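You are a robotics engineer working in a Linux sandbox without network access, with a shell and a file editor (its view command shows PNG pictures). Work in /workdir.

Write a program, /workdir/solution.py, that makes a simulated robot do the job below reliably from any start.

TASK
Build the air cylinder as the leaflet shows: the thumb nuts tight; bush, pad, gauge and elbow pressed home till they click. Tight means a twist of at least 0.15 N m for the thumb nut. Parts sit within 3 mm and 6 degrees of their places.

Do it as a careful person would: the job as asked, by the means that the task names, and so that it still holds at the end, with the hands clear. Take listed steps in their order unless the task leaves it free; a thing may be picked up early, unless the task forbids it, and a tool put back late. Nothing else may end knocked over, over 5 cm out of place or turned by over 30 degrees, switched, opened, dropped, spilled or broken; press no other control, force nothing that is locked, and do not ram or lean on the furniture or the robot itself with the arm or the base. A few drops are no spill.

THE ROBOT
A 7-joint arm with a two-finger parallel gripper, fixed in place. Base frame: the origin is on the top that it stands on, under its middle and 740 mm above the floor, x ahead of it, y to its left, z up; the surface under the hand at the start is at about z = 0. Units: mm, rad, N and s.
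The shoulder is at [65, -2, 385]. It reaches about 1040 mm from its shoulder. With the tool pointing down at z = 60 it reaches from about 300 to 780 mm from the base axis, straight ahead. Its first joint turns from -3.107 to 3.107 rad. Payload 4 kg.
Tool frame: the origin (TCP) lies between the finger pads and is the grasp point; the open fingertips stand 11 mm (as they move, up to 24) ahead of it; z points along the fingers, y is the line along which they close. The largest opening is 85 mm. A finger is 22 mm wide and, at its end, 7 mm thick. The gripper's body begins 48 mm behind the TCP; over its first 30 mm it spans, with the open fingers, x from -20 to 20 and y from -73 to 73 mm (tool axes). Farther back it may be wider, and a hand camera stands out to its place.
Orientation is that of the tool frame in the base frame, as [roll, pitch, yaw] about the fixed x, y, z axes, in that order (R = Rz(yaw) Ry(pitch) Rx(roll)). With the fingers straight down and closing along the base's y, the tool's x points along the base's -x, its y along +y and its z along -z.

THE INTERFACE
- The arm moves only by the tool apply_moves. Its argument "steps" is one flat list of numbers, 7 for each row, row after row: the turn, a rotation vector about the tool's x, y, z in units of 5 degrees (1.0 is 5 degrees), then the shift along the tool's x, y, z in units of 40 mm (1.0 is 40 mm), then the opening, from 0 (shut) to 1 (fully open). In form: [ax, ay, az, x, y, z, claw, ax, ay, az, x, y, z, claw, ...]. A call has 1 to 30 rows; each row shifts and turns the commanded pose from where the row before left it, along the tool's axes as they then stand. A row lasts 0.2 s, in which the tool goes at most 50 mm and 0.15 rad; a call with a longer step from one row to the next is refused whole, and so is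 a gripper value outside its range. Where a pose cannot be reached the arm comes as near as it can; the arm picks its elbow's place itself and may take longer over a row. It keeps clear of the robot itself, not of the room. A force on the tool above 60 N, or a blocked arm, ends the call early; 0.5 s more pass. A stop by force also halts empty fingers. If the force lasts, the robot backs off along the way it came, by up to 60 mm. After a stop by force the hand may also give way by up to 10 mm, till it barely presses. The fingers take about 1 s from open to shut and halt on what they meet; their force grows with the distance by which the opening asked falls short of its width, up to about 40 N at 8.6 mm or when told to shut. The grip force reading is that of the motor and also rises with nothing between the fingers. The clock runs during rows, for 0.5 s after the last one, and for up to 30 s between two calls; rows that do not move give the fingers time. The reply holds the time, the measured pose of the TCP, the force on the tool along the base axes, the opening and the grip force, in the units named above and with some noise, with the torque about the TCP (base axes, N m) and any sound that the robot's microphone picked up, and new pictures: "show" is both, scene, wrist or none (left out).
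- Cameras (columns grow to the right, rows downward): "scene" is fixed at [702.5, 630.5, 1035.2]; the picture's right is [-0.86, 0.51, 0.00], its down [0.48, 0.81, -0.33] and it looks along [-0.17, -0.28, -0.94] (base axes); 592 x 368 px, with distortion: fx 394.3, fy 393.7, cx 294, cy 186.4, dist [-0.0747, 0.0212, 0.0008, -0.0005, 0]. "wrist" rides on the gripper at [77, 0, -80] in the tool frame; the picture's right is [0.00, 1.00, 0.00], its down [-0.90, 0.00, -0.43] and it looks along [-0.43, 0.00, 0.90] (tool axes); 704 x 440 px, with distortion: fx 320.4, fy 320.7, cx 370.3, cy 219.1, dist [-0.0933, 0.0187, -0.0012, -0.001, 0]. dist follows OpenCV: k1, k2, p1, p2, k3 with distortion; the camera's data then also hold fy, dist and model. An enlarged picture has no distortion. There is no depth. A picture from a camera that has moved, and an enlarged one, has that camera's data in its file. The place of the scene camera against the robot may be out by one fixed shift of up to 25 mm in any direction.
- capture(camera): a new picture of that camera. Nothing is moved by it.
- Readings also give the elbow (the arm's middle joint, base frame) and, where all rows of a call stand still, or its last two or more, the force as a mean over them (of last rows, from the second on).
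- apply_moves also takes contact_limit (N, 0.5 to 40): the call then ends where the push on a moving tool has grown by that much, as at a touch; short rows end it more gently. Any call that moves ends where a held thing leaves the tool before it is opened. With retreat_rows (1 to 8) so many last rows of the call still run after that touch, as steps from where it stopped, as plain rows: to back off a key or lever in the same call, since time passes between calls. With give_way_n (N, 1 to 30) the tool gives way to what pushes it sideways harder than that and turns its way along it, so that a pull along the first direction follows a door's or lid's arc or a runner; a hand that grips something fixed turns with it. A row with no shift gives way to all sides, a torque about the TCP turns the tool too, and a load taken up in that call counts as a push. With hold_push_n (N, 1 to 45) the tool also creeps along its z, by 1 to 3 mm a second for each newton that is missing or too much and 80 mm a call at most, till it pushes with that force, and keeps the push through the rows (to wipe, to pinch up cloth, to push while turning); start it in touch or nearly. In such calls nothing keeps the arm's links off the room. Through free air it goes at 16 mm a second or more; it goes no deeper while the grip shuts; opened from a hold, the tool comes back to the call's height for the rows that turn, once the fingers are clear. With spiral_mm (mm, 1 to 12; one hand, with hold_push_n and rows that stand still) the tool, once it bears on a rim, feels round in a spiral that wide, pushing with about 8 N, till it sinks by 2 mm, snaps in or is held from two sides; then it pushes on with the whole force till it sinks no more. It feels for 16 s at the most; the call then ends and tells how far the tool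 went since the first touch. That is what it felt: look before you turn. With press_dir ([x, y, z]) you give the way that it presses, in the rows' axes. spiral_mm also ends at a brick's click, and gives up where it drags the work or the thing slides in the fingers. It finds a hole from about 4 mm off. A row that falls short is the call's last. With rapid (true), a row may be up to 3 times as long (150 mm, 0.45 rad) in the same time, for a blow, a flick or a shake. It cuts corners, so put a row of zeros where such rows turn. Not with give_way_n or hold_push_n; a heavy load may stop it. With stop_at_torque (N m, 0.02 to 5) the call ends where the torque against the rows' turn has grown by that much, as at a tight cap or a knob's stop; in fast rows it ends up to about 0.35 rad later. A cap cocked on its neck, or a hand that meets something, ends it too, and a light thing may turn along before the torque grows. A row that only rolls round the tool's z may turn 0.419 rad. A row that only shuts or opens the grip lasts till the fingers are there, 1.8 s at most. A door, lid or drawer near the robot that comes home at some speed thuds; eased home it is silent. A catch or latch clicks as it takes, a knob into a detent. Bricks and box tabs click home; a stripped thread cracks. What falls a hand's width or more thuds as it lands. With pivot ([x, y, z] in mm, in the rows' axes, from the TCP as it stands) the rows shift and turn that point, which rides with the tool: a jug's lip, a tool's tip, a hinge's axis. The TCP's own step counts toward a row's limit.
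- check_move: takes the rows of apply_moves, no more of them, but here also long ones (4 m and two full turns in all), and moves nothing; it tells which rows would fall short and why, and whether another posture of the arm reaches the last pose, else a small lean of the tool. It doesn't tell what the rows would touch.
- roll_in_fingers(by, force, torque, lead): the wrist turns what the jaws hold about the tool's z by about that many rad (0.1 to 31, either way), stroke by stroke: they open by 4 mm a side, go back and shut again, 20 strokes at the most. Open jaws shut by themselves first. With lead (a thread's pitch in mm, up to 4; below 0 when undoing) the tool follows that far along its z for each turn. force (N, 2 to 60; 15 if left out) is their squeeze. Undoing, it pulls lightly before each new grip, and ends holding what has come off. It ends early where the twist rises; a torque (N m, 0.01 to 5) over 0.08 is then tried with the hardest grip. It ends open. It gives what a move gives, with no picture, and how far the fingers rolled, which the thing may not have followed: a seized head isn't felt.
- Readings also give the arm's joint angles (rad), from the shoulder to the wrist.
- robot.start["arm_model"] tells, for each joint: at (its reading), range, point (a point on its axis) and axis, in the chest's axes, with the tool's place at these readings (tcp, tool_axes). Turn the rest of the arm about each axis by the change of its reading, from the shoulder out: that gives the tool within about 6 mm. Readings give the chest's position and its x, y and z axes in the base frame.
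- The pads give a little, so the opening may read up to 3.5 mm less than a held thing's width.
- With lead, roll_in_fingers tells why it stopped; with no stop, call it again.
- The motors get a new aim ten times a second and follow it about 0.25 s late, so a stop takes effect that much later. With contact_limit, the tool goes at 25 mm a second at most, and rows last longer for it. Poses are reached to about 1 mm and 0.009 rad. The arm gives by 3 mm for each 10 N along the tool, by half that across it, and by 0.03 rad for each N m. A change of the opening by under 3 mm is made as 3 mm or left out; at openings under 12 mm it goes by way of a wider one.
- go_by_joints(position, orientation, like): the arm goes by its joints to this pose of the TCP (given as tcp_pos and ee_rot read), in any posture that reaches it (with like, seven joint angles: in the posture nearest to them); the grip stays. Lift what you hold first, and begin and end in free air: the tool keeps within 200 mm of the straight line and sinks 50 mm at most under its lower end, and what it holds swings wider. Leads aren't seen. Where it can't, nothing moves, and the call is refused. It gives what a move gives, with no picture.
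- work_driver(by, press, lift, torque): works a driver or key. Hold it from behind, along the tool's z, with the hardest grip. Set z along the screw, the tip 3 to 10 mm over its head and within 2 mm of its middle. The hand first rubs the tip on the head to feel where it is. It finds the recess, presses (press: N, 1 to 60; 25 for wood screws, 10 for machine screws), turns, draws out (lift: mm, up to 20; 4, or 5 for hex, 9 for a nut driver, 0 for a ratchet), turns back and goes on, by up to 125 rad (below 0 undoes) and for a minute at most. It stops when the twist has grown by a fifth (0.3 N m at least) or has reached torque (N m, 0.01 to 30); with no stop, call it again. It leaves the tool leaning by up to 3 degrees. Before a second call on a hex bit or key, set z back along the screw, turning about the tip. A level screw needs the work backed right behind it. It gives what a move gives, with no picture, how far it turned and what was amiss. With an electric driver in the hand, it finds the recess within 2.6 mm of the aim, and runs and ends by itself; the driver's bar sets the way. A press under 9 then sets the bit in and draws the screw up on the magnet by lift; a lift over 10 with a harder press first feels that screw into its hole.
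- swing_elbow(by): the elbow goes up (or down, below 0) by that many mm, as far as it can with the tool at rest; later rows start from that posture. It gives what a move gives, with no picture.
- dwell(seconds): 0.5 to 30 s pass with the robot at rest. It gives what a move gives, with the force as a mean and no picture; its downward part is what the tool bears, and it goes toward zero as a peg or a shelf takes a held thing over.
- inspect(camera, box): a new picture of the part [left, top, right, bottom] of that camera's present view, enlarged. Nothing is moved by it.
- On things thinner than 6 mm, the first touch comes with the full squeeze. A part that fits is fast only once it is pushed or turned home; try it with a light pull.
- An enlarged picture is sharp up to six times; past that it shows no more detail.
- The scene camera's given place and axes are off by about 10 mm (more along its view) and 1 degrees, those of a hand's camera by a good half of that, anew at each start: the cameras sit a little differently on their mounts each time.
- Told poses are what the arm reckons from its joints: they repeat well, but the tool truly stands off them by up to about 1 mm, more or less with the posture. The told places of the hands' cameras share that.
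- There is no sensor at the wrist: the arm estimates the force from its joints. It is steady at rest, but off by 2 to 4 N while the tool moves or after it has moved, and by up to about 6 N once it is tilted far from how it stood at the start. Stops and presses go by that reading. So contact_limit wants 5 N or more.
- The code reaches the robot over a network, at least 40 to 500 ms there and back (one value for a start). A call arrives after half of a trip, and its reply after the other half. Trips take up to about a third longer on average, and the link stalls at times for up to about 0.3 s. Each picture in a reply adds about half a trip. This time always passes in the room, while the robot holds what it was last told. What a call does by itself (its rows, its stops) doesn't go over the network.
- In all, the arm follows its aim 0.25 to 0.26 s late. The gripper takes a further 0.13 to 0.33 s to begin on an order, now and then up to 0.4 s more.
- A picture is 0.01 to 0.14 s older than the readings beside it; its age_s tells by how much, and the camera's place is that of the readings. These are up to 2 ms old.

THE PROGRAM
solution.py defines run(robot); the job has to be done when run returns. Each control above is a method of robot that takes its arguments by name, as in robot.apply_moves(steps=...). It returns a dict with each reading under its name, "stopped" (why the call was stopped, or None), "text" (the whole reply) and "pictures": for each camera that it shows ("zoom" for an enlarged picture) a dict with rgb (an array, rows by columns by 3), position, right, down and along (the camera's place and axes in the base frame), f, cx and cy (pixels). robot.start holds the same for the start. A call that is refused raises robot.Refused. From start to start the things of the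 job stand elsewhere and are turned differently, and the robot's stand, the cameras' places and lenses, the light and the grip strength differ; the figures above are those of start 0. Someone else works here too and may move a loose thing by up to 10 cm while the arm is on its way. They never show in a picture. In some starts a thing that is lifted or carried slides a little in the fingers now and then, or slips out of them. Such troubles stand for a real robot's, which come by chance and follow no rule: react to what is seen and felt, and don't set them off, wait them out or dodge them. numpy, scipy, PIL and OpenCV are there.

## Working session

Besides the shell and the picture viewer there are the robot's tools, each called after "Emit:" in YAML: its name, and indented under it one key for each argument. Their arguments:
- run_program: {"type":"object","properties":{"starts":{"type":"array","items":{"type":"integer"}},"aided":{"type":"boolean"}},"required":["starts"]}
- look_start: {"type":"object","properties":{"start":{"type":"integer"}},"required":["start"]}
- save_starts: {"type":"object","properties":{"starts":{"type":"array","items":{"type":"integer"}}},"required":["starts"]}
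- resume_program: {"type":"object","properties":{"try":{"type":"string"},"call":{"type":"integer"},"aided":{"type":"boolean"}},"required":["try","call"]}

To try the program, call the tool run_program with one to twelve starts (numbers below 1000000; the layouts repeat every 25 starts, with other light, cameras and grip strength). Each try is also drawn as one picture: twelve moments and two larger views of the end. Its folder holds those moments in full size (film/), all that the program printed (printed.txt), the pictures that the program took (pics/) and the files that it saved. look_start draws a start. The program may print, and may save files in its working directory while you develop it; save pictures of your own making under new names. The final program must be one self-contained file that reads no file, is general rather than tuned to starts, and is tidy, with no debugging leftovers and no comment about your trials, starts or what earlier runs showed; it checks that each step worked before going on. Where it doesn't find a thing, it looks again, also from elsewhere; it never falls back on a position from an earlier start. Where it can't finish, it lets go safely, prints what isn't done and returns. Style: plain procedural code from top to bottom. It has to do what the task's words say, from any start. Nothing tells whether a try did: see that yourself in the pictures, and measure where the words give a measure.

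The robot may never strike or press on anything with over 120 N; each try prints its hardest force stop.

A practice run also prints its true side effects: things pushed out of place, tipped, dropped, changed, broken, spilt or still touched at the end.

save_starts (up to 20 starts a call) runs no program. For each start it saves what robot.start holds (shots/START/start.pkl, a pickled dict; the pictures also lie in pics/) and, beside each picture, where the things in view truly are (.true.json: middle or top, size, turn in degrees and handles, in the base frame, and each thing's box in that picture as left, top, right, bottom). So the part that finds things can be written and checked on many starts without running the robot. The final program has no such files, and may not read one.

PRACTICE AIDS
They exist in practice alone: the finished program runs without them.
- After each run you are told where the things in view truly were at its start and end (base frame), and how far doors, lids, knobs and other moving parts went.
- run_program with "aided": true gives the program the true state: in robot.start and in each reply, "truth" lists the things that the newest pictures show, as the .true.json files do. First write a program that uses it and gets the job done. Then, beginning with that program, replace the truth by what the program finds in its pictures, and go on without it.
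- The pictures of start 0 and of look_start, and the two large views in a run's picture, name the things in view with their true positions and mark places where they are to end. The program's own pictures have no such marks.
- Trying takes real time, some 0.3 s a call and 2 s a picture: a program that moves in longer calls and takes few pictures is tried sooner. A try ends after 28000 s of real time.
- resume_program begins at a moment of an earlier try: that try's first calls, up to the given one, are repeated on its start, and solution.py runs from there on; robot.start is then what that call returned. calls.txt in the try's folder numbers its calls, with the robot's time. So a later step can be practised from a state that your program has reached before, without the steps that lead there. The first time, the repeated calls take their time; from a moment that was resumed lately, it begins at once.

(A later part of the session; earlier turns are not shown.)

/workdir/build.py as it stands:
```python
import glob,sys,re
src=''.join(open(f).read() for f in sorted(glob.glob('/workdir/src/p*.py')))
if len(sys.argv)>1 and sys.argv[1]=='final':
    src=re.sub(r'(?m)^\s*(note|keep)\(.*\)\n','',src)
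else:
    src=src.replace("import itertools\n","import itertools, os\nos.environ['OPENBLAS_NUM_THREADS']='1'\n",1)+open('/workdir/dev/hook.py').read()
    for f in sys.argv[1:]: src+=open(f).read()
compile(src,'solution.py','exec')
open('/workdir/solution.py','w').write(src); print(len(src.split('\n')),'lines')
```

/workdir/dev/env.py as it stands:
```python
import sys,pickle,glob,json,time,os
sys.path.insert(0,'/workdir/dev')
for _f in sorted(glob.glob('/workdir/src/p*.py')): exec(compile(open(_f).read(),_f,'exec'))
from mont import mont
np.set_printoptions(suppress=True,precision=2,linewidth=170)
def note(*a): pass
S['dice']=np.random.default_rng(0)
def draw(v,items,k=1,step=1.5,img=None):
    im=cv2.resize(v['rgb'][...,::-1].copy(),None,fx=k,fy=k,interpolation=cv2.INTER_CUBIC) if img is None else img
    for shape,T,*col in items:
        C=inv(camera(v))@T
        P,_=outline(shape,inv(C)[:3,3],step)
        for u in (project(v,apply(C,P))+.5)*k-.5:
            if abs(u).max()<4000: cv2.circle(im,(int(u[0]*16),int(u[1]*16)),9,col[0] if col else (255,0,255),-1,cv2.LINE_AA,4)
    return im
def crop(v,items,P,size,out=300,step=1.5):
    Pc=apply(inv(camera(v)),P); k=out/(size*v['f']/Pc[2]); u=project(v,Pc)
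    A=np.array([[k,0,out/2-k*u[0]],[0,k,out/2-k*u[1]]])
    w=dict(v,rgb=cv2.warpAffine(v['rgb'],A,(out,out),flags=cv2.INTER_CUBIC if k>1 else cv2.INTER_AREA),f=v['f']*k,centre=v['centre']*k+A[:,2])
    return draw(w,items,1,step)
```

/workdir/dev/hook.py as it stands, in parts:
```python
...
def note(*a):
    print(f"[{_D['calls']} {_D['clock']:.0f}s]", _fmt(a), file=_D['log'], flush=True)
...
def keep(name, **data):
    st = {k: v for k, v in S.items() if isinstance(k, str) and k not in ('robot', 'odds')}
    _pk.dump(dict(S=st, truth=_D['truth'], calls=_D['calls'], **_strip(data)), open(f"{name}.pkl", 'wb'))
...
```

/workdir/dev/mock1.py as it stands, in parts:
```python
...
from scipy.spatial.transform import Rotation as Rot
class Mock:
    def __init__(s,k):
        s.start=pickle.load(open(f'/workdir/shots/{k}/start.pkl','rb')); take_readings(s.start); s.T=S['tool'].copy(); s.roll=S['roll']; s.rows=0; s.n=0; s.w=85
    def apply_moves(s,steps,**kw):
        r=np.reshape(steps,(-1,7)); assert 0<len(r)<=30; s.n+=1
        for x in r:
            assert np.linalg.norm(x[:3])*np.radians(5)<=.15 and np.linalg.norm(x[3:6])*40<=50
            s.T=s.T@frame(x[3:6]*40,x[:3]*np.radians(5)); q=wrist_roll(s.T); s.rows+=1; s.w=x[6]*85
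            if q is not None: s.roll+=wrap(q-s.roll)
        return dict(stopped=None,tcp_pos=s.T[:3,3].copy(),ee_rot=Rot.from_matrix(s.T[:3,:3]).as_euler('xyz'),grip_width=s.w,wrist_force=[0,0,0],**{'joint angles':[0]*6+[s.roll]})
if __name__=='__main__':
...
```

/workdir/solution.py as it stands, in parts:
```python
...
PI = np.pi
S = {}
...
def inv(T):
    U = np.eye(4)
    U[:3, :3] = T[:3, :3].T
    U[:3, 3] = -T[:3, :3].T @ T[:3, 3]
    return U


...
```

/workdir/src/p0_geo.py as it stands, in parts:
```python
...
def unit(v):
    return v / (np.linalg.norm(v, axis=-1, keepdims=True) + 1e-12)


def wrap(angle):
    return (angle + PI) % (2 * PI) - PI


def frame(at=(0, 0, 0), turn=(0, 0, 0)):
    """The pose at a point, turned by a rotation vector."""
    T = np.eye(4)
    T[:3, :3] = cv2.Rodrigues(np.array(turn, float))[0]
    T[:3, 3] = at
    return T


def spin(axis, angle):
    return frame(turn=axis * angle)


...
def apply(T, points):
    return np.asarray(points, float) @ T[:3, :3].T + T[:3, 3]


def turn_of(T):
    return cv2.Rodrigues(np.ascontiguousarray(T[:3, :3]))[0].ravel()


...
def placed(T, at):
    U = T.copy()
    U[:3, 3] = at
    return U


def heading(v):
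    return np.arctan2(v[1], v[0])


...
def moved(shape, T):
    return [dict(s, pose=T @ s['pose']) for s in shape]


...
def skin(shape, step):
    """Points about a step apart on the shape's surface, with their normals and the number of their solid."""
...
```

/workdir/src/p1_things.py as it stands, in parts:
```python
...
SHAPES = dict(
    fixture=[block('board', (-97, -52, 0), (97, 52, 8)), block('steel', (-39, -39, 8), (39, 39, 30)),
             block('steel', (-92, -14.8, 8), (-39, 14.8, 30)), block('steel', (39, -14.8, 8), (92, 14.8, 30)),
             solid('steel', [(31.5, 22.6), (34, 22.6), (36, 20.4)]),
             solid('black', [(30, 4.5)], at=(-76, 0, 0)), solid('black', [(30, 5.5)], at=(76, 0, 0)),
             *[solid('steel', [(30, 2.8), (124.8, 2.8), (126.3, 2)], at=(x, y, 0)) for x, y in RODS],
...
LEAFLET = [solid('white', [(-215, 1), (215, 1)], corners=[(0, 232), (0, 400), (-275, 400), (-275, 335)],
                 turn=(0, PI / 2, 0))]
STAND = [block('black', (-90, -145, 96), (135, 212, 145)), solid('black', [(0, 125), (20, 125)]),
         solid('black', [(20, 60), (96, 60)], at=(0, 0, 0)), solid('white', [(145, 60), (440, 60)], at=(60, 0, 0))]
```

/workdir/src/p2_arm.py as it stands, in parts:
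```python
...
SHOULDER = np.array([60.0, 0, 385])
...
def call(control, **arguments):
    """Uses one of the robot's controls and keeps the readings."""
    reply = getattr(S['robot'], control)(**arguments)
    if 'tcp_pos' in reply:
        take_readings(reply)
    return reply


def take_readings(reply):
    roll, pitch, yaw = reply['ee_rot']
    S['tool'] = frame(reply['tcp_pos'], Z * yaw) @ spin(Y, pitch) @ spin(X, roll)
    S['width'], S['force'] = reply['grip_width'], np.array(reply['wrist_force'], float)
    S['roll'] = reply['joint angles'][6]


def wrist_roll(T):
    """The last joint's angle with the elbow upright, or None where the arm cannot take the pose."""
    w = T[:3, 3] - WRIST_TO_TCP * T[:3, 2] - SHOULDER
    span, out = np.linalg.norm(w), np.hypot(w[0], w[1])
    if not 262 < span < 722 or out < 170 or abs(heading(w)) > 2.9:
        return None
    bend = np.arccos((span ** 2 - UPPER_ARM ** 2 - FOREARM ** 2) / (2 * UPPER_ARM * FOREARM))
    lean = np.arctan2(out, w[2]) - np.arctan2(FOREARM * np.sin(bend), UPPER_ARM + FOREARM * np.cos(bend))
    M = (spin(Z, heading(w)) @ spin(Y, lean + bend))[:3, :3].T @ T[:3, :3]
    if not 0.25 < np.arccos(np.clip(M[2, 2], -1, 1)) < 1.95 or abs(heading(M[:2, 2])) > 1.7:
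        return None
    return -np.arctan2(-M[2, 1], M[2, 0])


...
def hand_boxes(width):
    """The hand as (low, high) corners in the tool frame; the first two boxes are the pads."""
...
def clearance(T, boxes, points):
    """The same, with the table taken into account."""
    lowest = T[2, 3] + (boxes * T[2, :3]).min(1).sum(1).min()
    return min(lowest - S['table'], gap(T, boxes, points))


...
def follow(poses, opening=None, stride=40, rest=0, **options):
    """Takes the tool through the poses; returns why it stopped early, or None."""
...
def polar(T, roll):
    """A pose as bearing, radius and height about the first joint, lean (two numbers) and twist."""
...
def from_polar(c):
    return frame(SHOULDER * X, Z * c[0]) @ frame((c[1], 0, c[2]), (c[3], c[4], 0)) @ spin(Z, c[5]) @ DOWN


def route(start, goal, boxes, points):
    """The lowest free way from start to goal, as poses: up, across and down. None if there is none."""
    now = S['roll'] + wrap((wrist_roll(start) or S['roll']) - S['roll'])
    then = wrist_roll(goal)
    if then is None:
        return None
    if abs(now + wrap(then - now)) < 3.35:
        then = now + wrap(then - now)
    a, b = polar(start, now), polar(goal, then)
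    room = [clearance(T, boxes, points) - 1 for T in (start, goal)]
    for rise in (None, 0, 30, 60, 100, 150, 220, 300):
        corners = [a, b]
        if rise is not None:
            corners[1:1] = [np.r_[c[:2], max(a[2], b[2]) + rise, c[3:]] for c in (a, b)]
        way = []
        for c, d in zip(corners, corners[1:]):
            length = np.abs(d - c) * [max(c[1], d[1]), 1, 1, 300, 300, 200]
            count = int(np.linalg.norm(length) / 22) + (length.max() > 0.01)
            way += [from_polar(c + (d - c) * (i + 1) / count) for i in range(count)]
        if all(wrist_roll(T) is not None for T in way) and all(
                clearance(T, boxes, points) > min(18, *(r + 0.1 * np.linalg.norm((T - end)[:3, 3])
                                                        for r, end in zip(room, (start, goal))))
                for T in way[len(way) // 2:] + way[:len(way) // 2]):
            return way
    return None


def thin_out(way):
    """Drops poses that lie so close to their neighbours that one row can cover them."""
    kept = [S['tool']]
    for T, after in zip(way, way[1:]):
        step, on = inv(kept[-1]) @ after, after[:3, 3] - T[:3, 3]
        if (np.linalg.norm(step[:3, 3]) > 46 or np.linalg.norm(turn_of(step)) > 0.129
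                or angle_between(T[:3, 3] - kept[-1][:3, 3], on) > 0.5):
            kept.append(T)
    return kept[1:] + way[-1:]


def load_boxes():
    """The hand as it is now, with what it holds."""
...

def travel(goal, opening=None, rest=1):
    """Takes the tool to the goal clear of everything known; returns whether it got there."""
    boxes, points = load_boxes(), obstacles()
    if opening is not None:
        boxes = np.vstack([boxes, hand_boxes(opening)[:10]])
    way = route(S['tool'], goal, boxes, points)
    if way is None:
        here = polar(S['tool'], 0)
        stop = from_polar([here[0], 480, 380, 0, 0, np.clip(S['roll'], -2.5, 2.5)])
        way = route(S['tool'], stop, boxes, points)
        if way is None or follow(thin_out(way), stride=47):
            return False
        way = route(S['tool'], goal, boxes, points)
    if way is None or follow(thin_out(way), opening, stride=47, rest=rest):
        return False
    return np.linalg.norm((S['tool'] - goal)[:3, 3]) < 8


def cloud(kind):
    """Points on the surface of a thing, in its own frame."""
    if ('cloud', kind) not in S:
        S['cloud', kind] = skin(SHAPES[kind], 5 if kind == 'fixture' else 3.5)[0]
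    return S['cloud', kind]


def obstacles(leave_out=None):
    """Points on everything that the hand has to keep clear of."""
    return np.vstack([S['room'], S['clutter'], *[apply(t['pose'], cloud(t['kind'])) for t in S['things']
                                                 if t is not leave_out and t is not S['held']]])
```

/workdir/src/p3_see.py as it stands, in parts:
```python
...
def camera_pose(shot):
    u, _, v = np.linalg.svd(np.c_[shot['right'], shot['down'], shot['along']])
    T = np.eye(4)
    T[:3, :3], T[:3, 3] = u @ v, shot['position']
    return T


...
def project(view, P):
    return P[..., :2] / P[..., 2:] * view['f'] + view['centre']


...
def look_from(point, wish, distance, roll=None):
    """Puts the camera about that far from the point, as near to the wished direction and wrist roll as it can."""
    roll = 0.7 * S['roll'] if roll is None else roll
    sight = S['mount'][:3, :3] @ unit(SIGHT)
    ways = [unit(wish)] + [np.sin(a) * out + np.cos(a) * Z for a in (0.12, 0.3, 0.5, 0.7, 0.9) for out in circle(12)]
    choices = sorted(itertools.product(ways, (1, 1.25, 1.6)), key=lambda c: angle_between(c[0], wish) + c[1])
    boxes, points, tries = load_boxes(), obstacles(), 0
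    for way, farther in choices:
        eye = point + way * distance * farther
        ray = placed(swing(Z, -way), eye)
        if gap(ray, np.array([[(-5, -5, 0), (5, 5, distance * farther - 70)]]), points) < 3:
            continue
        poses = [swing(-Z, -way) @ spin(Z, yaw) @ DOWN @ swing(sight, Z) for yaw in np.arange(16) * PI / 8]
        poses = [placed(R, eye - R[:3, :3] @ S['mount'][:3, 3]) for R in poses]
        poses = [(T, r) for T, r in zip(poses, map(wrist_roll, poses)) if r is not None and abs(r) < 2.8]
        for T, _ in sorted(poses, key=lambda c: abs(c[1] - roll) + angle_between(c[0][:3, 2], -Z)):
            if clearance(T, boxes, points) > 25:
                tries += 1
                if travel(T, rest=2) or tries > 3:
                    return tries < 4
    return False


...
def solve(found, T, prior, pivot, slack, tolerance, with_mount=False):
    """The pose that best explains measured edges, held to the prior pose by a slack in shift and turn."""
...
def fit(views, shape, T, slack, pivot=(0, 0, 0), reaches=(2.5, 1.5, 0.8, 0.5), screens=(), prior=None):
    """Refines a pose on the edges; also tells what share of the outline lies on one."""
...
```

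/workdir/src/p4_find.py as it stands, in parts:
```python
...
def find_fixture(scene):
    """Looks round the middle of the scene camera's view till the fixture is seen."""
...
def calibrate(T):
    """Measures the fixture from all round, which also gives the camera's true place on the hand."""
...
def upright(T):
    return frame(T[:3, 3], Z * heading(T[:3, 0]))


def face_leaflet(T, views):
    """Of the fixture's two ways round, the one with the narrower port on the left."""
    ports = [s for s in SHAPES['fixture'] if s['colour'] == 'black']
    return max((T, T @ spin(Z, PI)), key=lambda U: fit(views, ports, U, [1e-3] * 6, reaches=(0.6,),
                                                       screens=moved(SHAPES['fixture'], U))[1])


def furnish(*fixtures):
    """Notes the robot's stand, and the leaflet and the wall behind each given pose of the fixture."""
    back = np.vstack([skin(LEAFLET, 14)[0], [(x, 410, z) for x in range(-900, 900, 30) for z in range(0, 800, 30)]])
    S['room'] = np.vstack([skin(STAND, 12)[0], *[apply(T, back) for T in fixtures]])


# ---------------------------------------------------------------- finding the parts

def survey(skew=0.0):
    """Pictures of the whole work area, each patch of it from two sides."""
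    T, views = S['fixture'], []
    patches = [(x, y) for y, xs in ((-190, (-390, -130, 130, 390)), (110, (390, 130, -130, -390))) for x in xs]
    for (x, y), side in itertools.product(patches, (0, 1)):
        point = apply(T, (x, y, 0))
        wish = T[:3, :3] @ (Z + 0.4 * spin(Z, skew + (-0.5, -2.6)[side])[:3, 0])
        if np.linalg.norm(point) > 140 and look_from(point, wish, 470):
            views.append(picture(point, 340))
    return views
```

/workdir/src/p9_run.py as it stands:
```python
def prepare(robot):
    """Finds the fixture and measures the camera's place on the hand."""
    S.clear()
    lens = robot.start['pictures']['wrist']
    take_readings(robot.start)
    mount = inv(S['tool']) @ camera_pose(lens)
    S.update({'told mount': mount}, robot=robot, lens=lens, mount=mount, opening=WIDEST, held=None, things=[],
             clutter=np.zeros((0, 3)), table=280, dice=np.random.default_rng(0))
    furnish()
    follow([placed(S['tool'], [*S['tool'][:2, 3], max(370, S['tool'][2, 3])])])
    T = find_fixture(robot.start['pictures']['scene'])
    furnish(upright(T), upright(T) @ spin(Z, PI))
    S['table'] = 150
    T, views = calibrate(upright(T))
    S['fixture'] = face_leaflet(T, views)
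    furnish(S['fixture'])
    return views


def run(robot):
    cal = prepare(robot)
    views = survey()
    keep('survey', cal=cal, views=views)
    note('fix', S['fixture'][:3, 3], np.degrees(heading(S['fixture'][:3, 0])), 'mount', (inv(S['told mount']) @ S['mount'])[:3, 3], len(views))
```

```bash
cd /workdir; python3 - <<'E'
s=open('src/p2_arm.py').read()
s=s.replace("""    S['roll'] = reply['joint angles'][6]
""","""    S['joints'] = np.array(reply['joint angles'], float)
""")
s=s.replace("""    if not 0.25 < np.arccos(np.clip(M[2, 2], -1, 1)) < 1.95 or abs(heading(M[:2, 2])) > 1.7:
        return None
    return -np.arctan2(-M[2, 1], M[2, 0])
""","""    if lean < 0.1 or not 0.25 < np.arccos(np.clip(M[2, 2], -1, 1)) < 1.95 or abs(heading(M[:2, 2])) > 1.7:
        return None
    return np.arctan2(M[2, 1], M[2, 0])


def links(joints):
    \"\"\"The tool's pose, and a point on and the direction of each joint's axis.\"\"\"
    model, T, points, axes = S['robot'].start['arm_model'], frame(SHOULDER * Z), [], []
    for point, axis, change in zip(np.array(model['point']), unit(np.array(model['axis'])), joints - model['at']):
        points.append(apply(T, point))
        axes.append(T[:3, :3] @ axis)
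        R = spin(axis, change)
        T = T @ placed(R, point - R[:3, :3] @ point)
    tool = frame(model['tcp'])
    tool[:3, :3] = np.transpose(model['tool_axes'])
    return T @ tool, np.array(points), np.array(axes)


def joints_along(way, joints):
    \"\"\"The joint angles after the way, gone with the least joint motion; None if a joint or the elbow has no room.\"\"\"
    low, high = np.transpose(S['robot'].start['arm_model']['range'])
    for goal in way:
        for _ in range(2):
            T, points, axes = links(joints)
            J = np.c_[np.cross(axes, T[:3, 3] - points), axes].T
            step = J.T @ np.linalg.solve(J @ J.T + 1e-6 * np.eye(6), np.r_[(goal - T)[:3, 3], turn_of(goal @ inv(T))])
            joints = joints + step
        if (joints < low + 0.05).any() or (joints > high - 0.05).any() or abs(step).max() > 0.03:
            return None
        if min(((S['room'] - p) ** 2).sum(1).min() for p in (points[3], (points[3] + points[5]) / 2)) < 85 ** 2:
            return None
    return joints
""")
a=s.index('def route('); b=s.index('def thin_out(')
s=s[:a]+'''def route(goal, boxes, points, then=()):
    """The lowest free way to the goal (up, across and down) from which the arm can go on through further poses."""
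    start = S['tool']
    a, b = polar(start, S['joints'][6]), polar(goal, S['joints'][6])
    twists = [b[5] + k * 2 * PI for k in (0, -1, 1) if abs(b[5] + k * 2 * PI) < 4.2]
    room = [clearance(T, boxes, points) - 1 for T in (start, goal)]
    for twist, rise in itertools.product(twists, (None, 0, 30, 60, 100, 150, 220, 300)):
        b[5] = twist
        corners = [a, b] if rise is None else [a, *[np.r_[c[:2], max(a[2], b[2]) + rise, c[3:]] for c in (a, b)], b]
        way = []
        for c, d in zip(corners, corners[1:]):
            length = np.abs(d - c) * [max(c[1], d[1]), 1, 1, 300, 300, 200]
            count = int(np.linalg.norm(length) / 22) + (length.max() > 1e-6)
            way += [from_polar(c + (d - c) * (i + 1) / count) for i in range(count)]
        if all(clearance(T, boxes, points) > min(18, *(r + 0.1 * np.linalg.norm((T - end)[:3, 3])
                                                       for r, end in zip(room, (start, goal))))
               for T in way[len(way) // 2:] + way[:len(way) // 2]):
            if joints_along([*way, *then], S['joints']) is not None:
                return way
    return None


'''+s[b:]
a=s.index('def travel('); b=s.index('def cloud(')
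s=s[:a]+'''def travel(goal, opening=None, rest=1, then=()):
    """Takes the tool to the goal clear of everything known; returns whether it got there."""
    boxes = load_boxes() if opening is None else np.vstack([load_boxes(), hand_boxes(opening)[:10]])
    way = route(goal, boxes, obstacles(), then)
    if way is None:
        return False
    if follow(thin_out(way), opening, stride=47, rest=rest):
        raise RuntimeError('the arm met something on its way')
    return np.linalg.norm((S['tool'] - goal)[:3, 3]) < 8


def straighten_arm():
    """Goes to a high, open place and sets the elbow upright there."""
    bearing = heading(S['fixture'][:3, 3] - SHOULDER)
    for twist in (0, 1.5, -1.5, S['joints'][6]):
        T = from_polar([bearing, 440, 330, 0, 0, twist])
        if travel(T):
            like = [bearing, 0.45, 0, 1.45, 0, 1.24, twist]
            try:
                call('go_by_joints', position=T[:3, 3].tolist(), orientation=[PI, 0, float(heading(T[:3, 0]))],
                     like=[float(q) for q in like])
            except S['robot'].Refused:
                call('swing_elbow', by=200)
            return


'''+s[b:]
open('src/p2_arm.py','w').write(s)
for f in ('p3_see','p4_find'):
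    s=open(f'src/{f}.py').read().replace("S['roll']","S['joints'][6]").replace("(x, 410, z)","(x, 400, z)").replace("range(0, 800, 30)","range(0, 900, 30)")
    s=s.replace('''                tries += 1
                if travel(T, rest=2) or tries > 3:
                    return tries < 4
''','''                tries += 1
                if tries > 25 or travel(T, rest=2):
                    return tries <= 25
''')
    open(f'src/{f}.py','w').write(s)
s=open('dev/mock1.py').read()
s=s.replace("s.roll=S['roll']","s.q=S['joints']").replace("q=wrist_roll(s.T); ","").replace("            if q is not None: s.roll+=wrap(q-s.roll)\n","            s.q=step_q(s.q,s.T)\n").replace("[0]*6+[s.roll]","s.q").replace("S['roll']","S['joints'][6]")
s=s.replace("class Mock","""def step_q(q,goal):
    for _ in range(3):
        T,P,A=links(q); J=np.c_[np.cross(A,T[:3,3]-P),A].T; q=q+np.linalg.pinv(J)@np.r_[(goal-T)[:3,3],turn_of(goal@inv(T))]
    return q
class Mock""")
open('dev/mock1.py','w').write(s)
E
python3 dev/mock1.py; python3 build.py
```

```text
0 24 298 0.9 23 [(404, 10, 1.5), (257, 22, 1.4), (271, 22, 2.1), (277, 22, 0.4), (262, 22, -0.6), (237, 22, -1.4), (275, 22, -1.5), (342, 17, -0.1), (345, 17, 0.4), (349, 22, 0.6), (373, 7, 0.4), (357, 22, 0.6), (370, 17, 0.6), (367, 22, 0.9), (358, 22, 0.8), (320, 40, 0.9), (358, 22, 1.3), (365, 22, 2.3), (350, 22, 1.9), (363, 22, 2), (373, 17, 0.7), (341, 22, 1), (365, 7, 0.4)]
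890 linesTraceback (most recent call last):
  File "/workdir/dev/mock1.py", line 25, in <module>
    prepare(m); survey(); print(k,m.n,m.rows,round(time.time()-t,1),len(n),[tuple(map(float,x)) for x in n].__repr__().replace('.0',''))
    ~~~~~~~^^^
  File "/workdir/src/p9_run.py", line 14, in prepare
    T, views = calibrate(upright(T))
               ~~~~~~~~~^^^^^^^^^^^^
  File "/workdir/src/p4_find.py", line 60, in calibrate
    raise RuntimeError('the fixture could not be measured')
RuntimeError: the fixture could not be measured
```

```bash
cd /workdir; cat > dev/m2.py <<'E'
__name__='x'; exec(open('/workdir/dev/mock1.py').read())
m=Mock(3); fx=frame((556,-172,0),(0,0,-PI/4))
def picture(p,size): print('pic',S['joints'],S['tool'][:3,3]); return {}
learn_colours=lambda v:True
spot_fixture=lambda v:(fx,1)
climb=lambda k,p,*a:(p,0); fit=lambda v,s,T,*a,**k:(T,1); measure=lambda v,*a:dict(view=v); solve=lambda f,T,*a,**k:T
try: prepare(m)
except Exception as e: print(e)
T,P,A=links(S['joints']); print(P[3],P[5],[np.sqrt(((S['room']-p)**2).sum(1).min()) for p in (P[3],P[5])])
E
python3 dev/m2.py
```

```text
pic [-1.31  0.64 -0.83  1.27  0.09  1.35  1.37] [ 468.01 -306.73  393.08]
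the fixture could not be measured
[ 118.15 -241.99  724.37] [ 391.66 -390.76  681.01] [np.float64(42.301024954057965), np.float64(129.70138710832126)]
```

```bash
cd /workdir; python3 - <<'E'
s=open('src/p4_find.py').read()
a=s.index('def face_leaflet('); b=s.index('# ---------------------------------------------------------------- finding the parts')
s=s[:a]+'''def facing_leaflet(T, scene):
    """Of the fixture's two ways round, the one that has the white leaflet behind it in the scene picture."""
    face = np.array([(x, 245 + 0.4 * z, z) for x in range(-180, 181, 20) for z in range(10, 200, 20)])
    lens = dict(f=scene['f'], centre=(scene['cx'], scene['cy']))

    def whiteness(U):
        uv = project(lens, apply(inv(camera_pose(scene)) @ U, face)).astype(np.float32)
        return cv2.remap(scene['rgb'], uv[None], None, cv2.INTER_NEAREST).min(2).mean()

    note('white', whiteness(T), whiteness(T @ spin(Z, PI)))
    return max(T, T @ spin(Z, PI), key=whiteness)


def facing_ports(T, views):
    """Of the fixture's two ways round, the one with the narrower port on the left."""
    ports = [s for s in SHAPES['fixture'] if s['colour'] == 'black']

    def agreement(U):
        return fit(views, ports, U, [1e-3] * 6, reaches=(0.6,), screens=moved(SHAPES['fixture'], U))[1]

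    note('ports', agreement(T), agreement(T @ spin(Z, PI)))
    return T @ spin(Z, PI) if agreement(T @ spin(Z, PI)) > agreement(T) + 0.15 else T


def furnish(T):
    """Notes the fixture's pose, and with it the leaflet and the wall behind it."""
    wall = [(x, 400, z) for x in range(-900, 900, 30) for z in range(0, 900, 30)]
    S['fixture'], S['room'] = T, np.vstack([skin(STAND, 12)[0], apply(T, np.vstack([skin(LEAFLET, 14)[0], wall]))])


'''+s[b:]
open('src/p4_find.py','w').write(s)
s=open('src/p9_run.py').read()
s=s.replace("""    furnish()
""","").replace("clutter=np.zeros((0, 3)),","room=skin(STAND, 12)[0], clutter=np.zeros((0, 3)),")
a=s.index("    T = find_fixture("); b=s.index("    return views")
s=s[:a]+"""    scene = robot.start['pictures']['scene']
    furnish(facing_leaflet(upright(find_fixture(scene)), scene))
    S['table'] = 150
    T, views = calibrate(S['fixture'])
    furnish(facing_ports(T, views))
"""+s[b:]
open('src/p9_run.py','w').write(s)
E
python3 dev/mock1.py | cut -c1-150; python3 build.py
```

```text
0 24 298 0.9 23 [(404, 10, 1.5), (257, 22, 1.4), (271, 22, 2.1), (277, 22, 0.4), (262, 22, -0.6), (237, 22, -1.4), (275, 22, -1.5), (342, 17, -0.1), (
3 24 323 1.3 23 [(393, 8, 1.4), (271, 22, 1), (238, 22, 1.1), (267, 22, -0.2), (269, 22, -0.3), (237, 22, -1.4), (269, 22, -1.5), (349, 22, -1.8), (35
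13 24 404 1.5 21 [(404, 5, -0.8), (242, 22, -1.8), (276, 22, -2.2), (260, 22, -0.3), (275, 22, -0.5), (254, 22, 1.2), (267, 22, 1), (360, 22, 0.4), (3
1 24 388 0.9 21 [(393, 8, 1.6), (243, 22, 2.2), (276, 22, 2), (277, 22, 0.3), (275, 22, -1.5), (241, 22, -1.2), (275, 22, -1.4), (363, 22, -0.9), (322
905 lines
```

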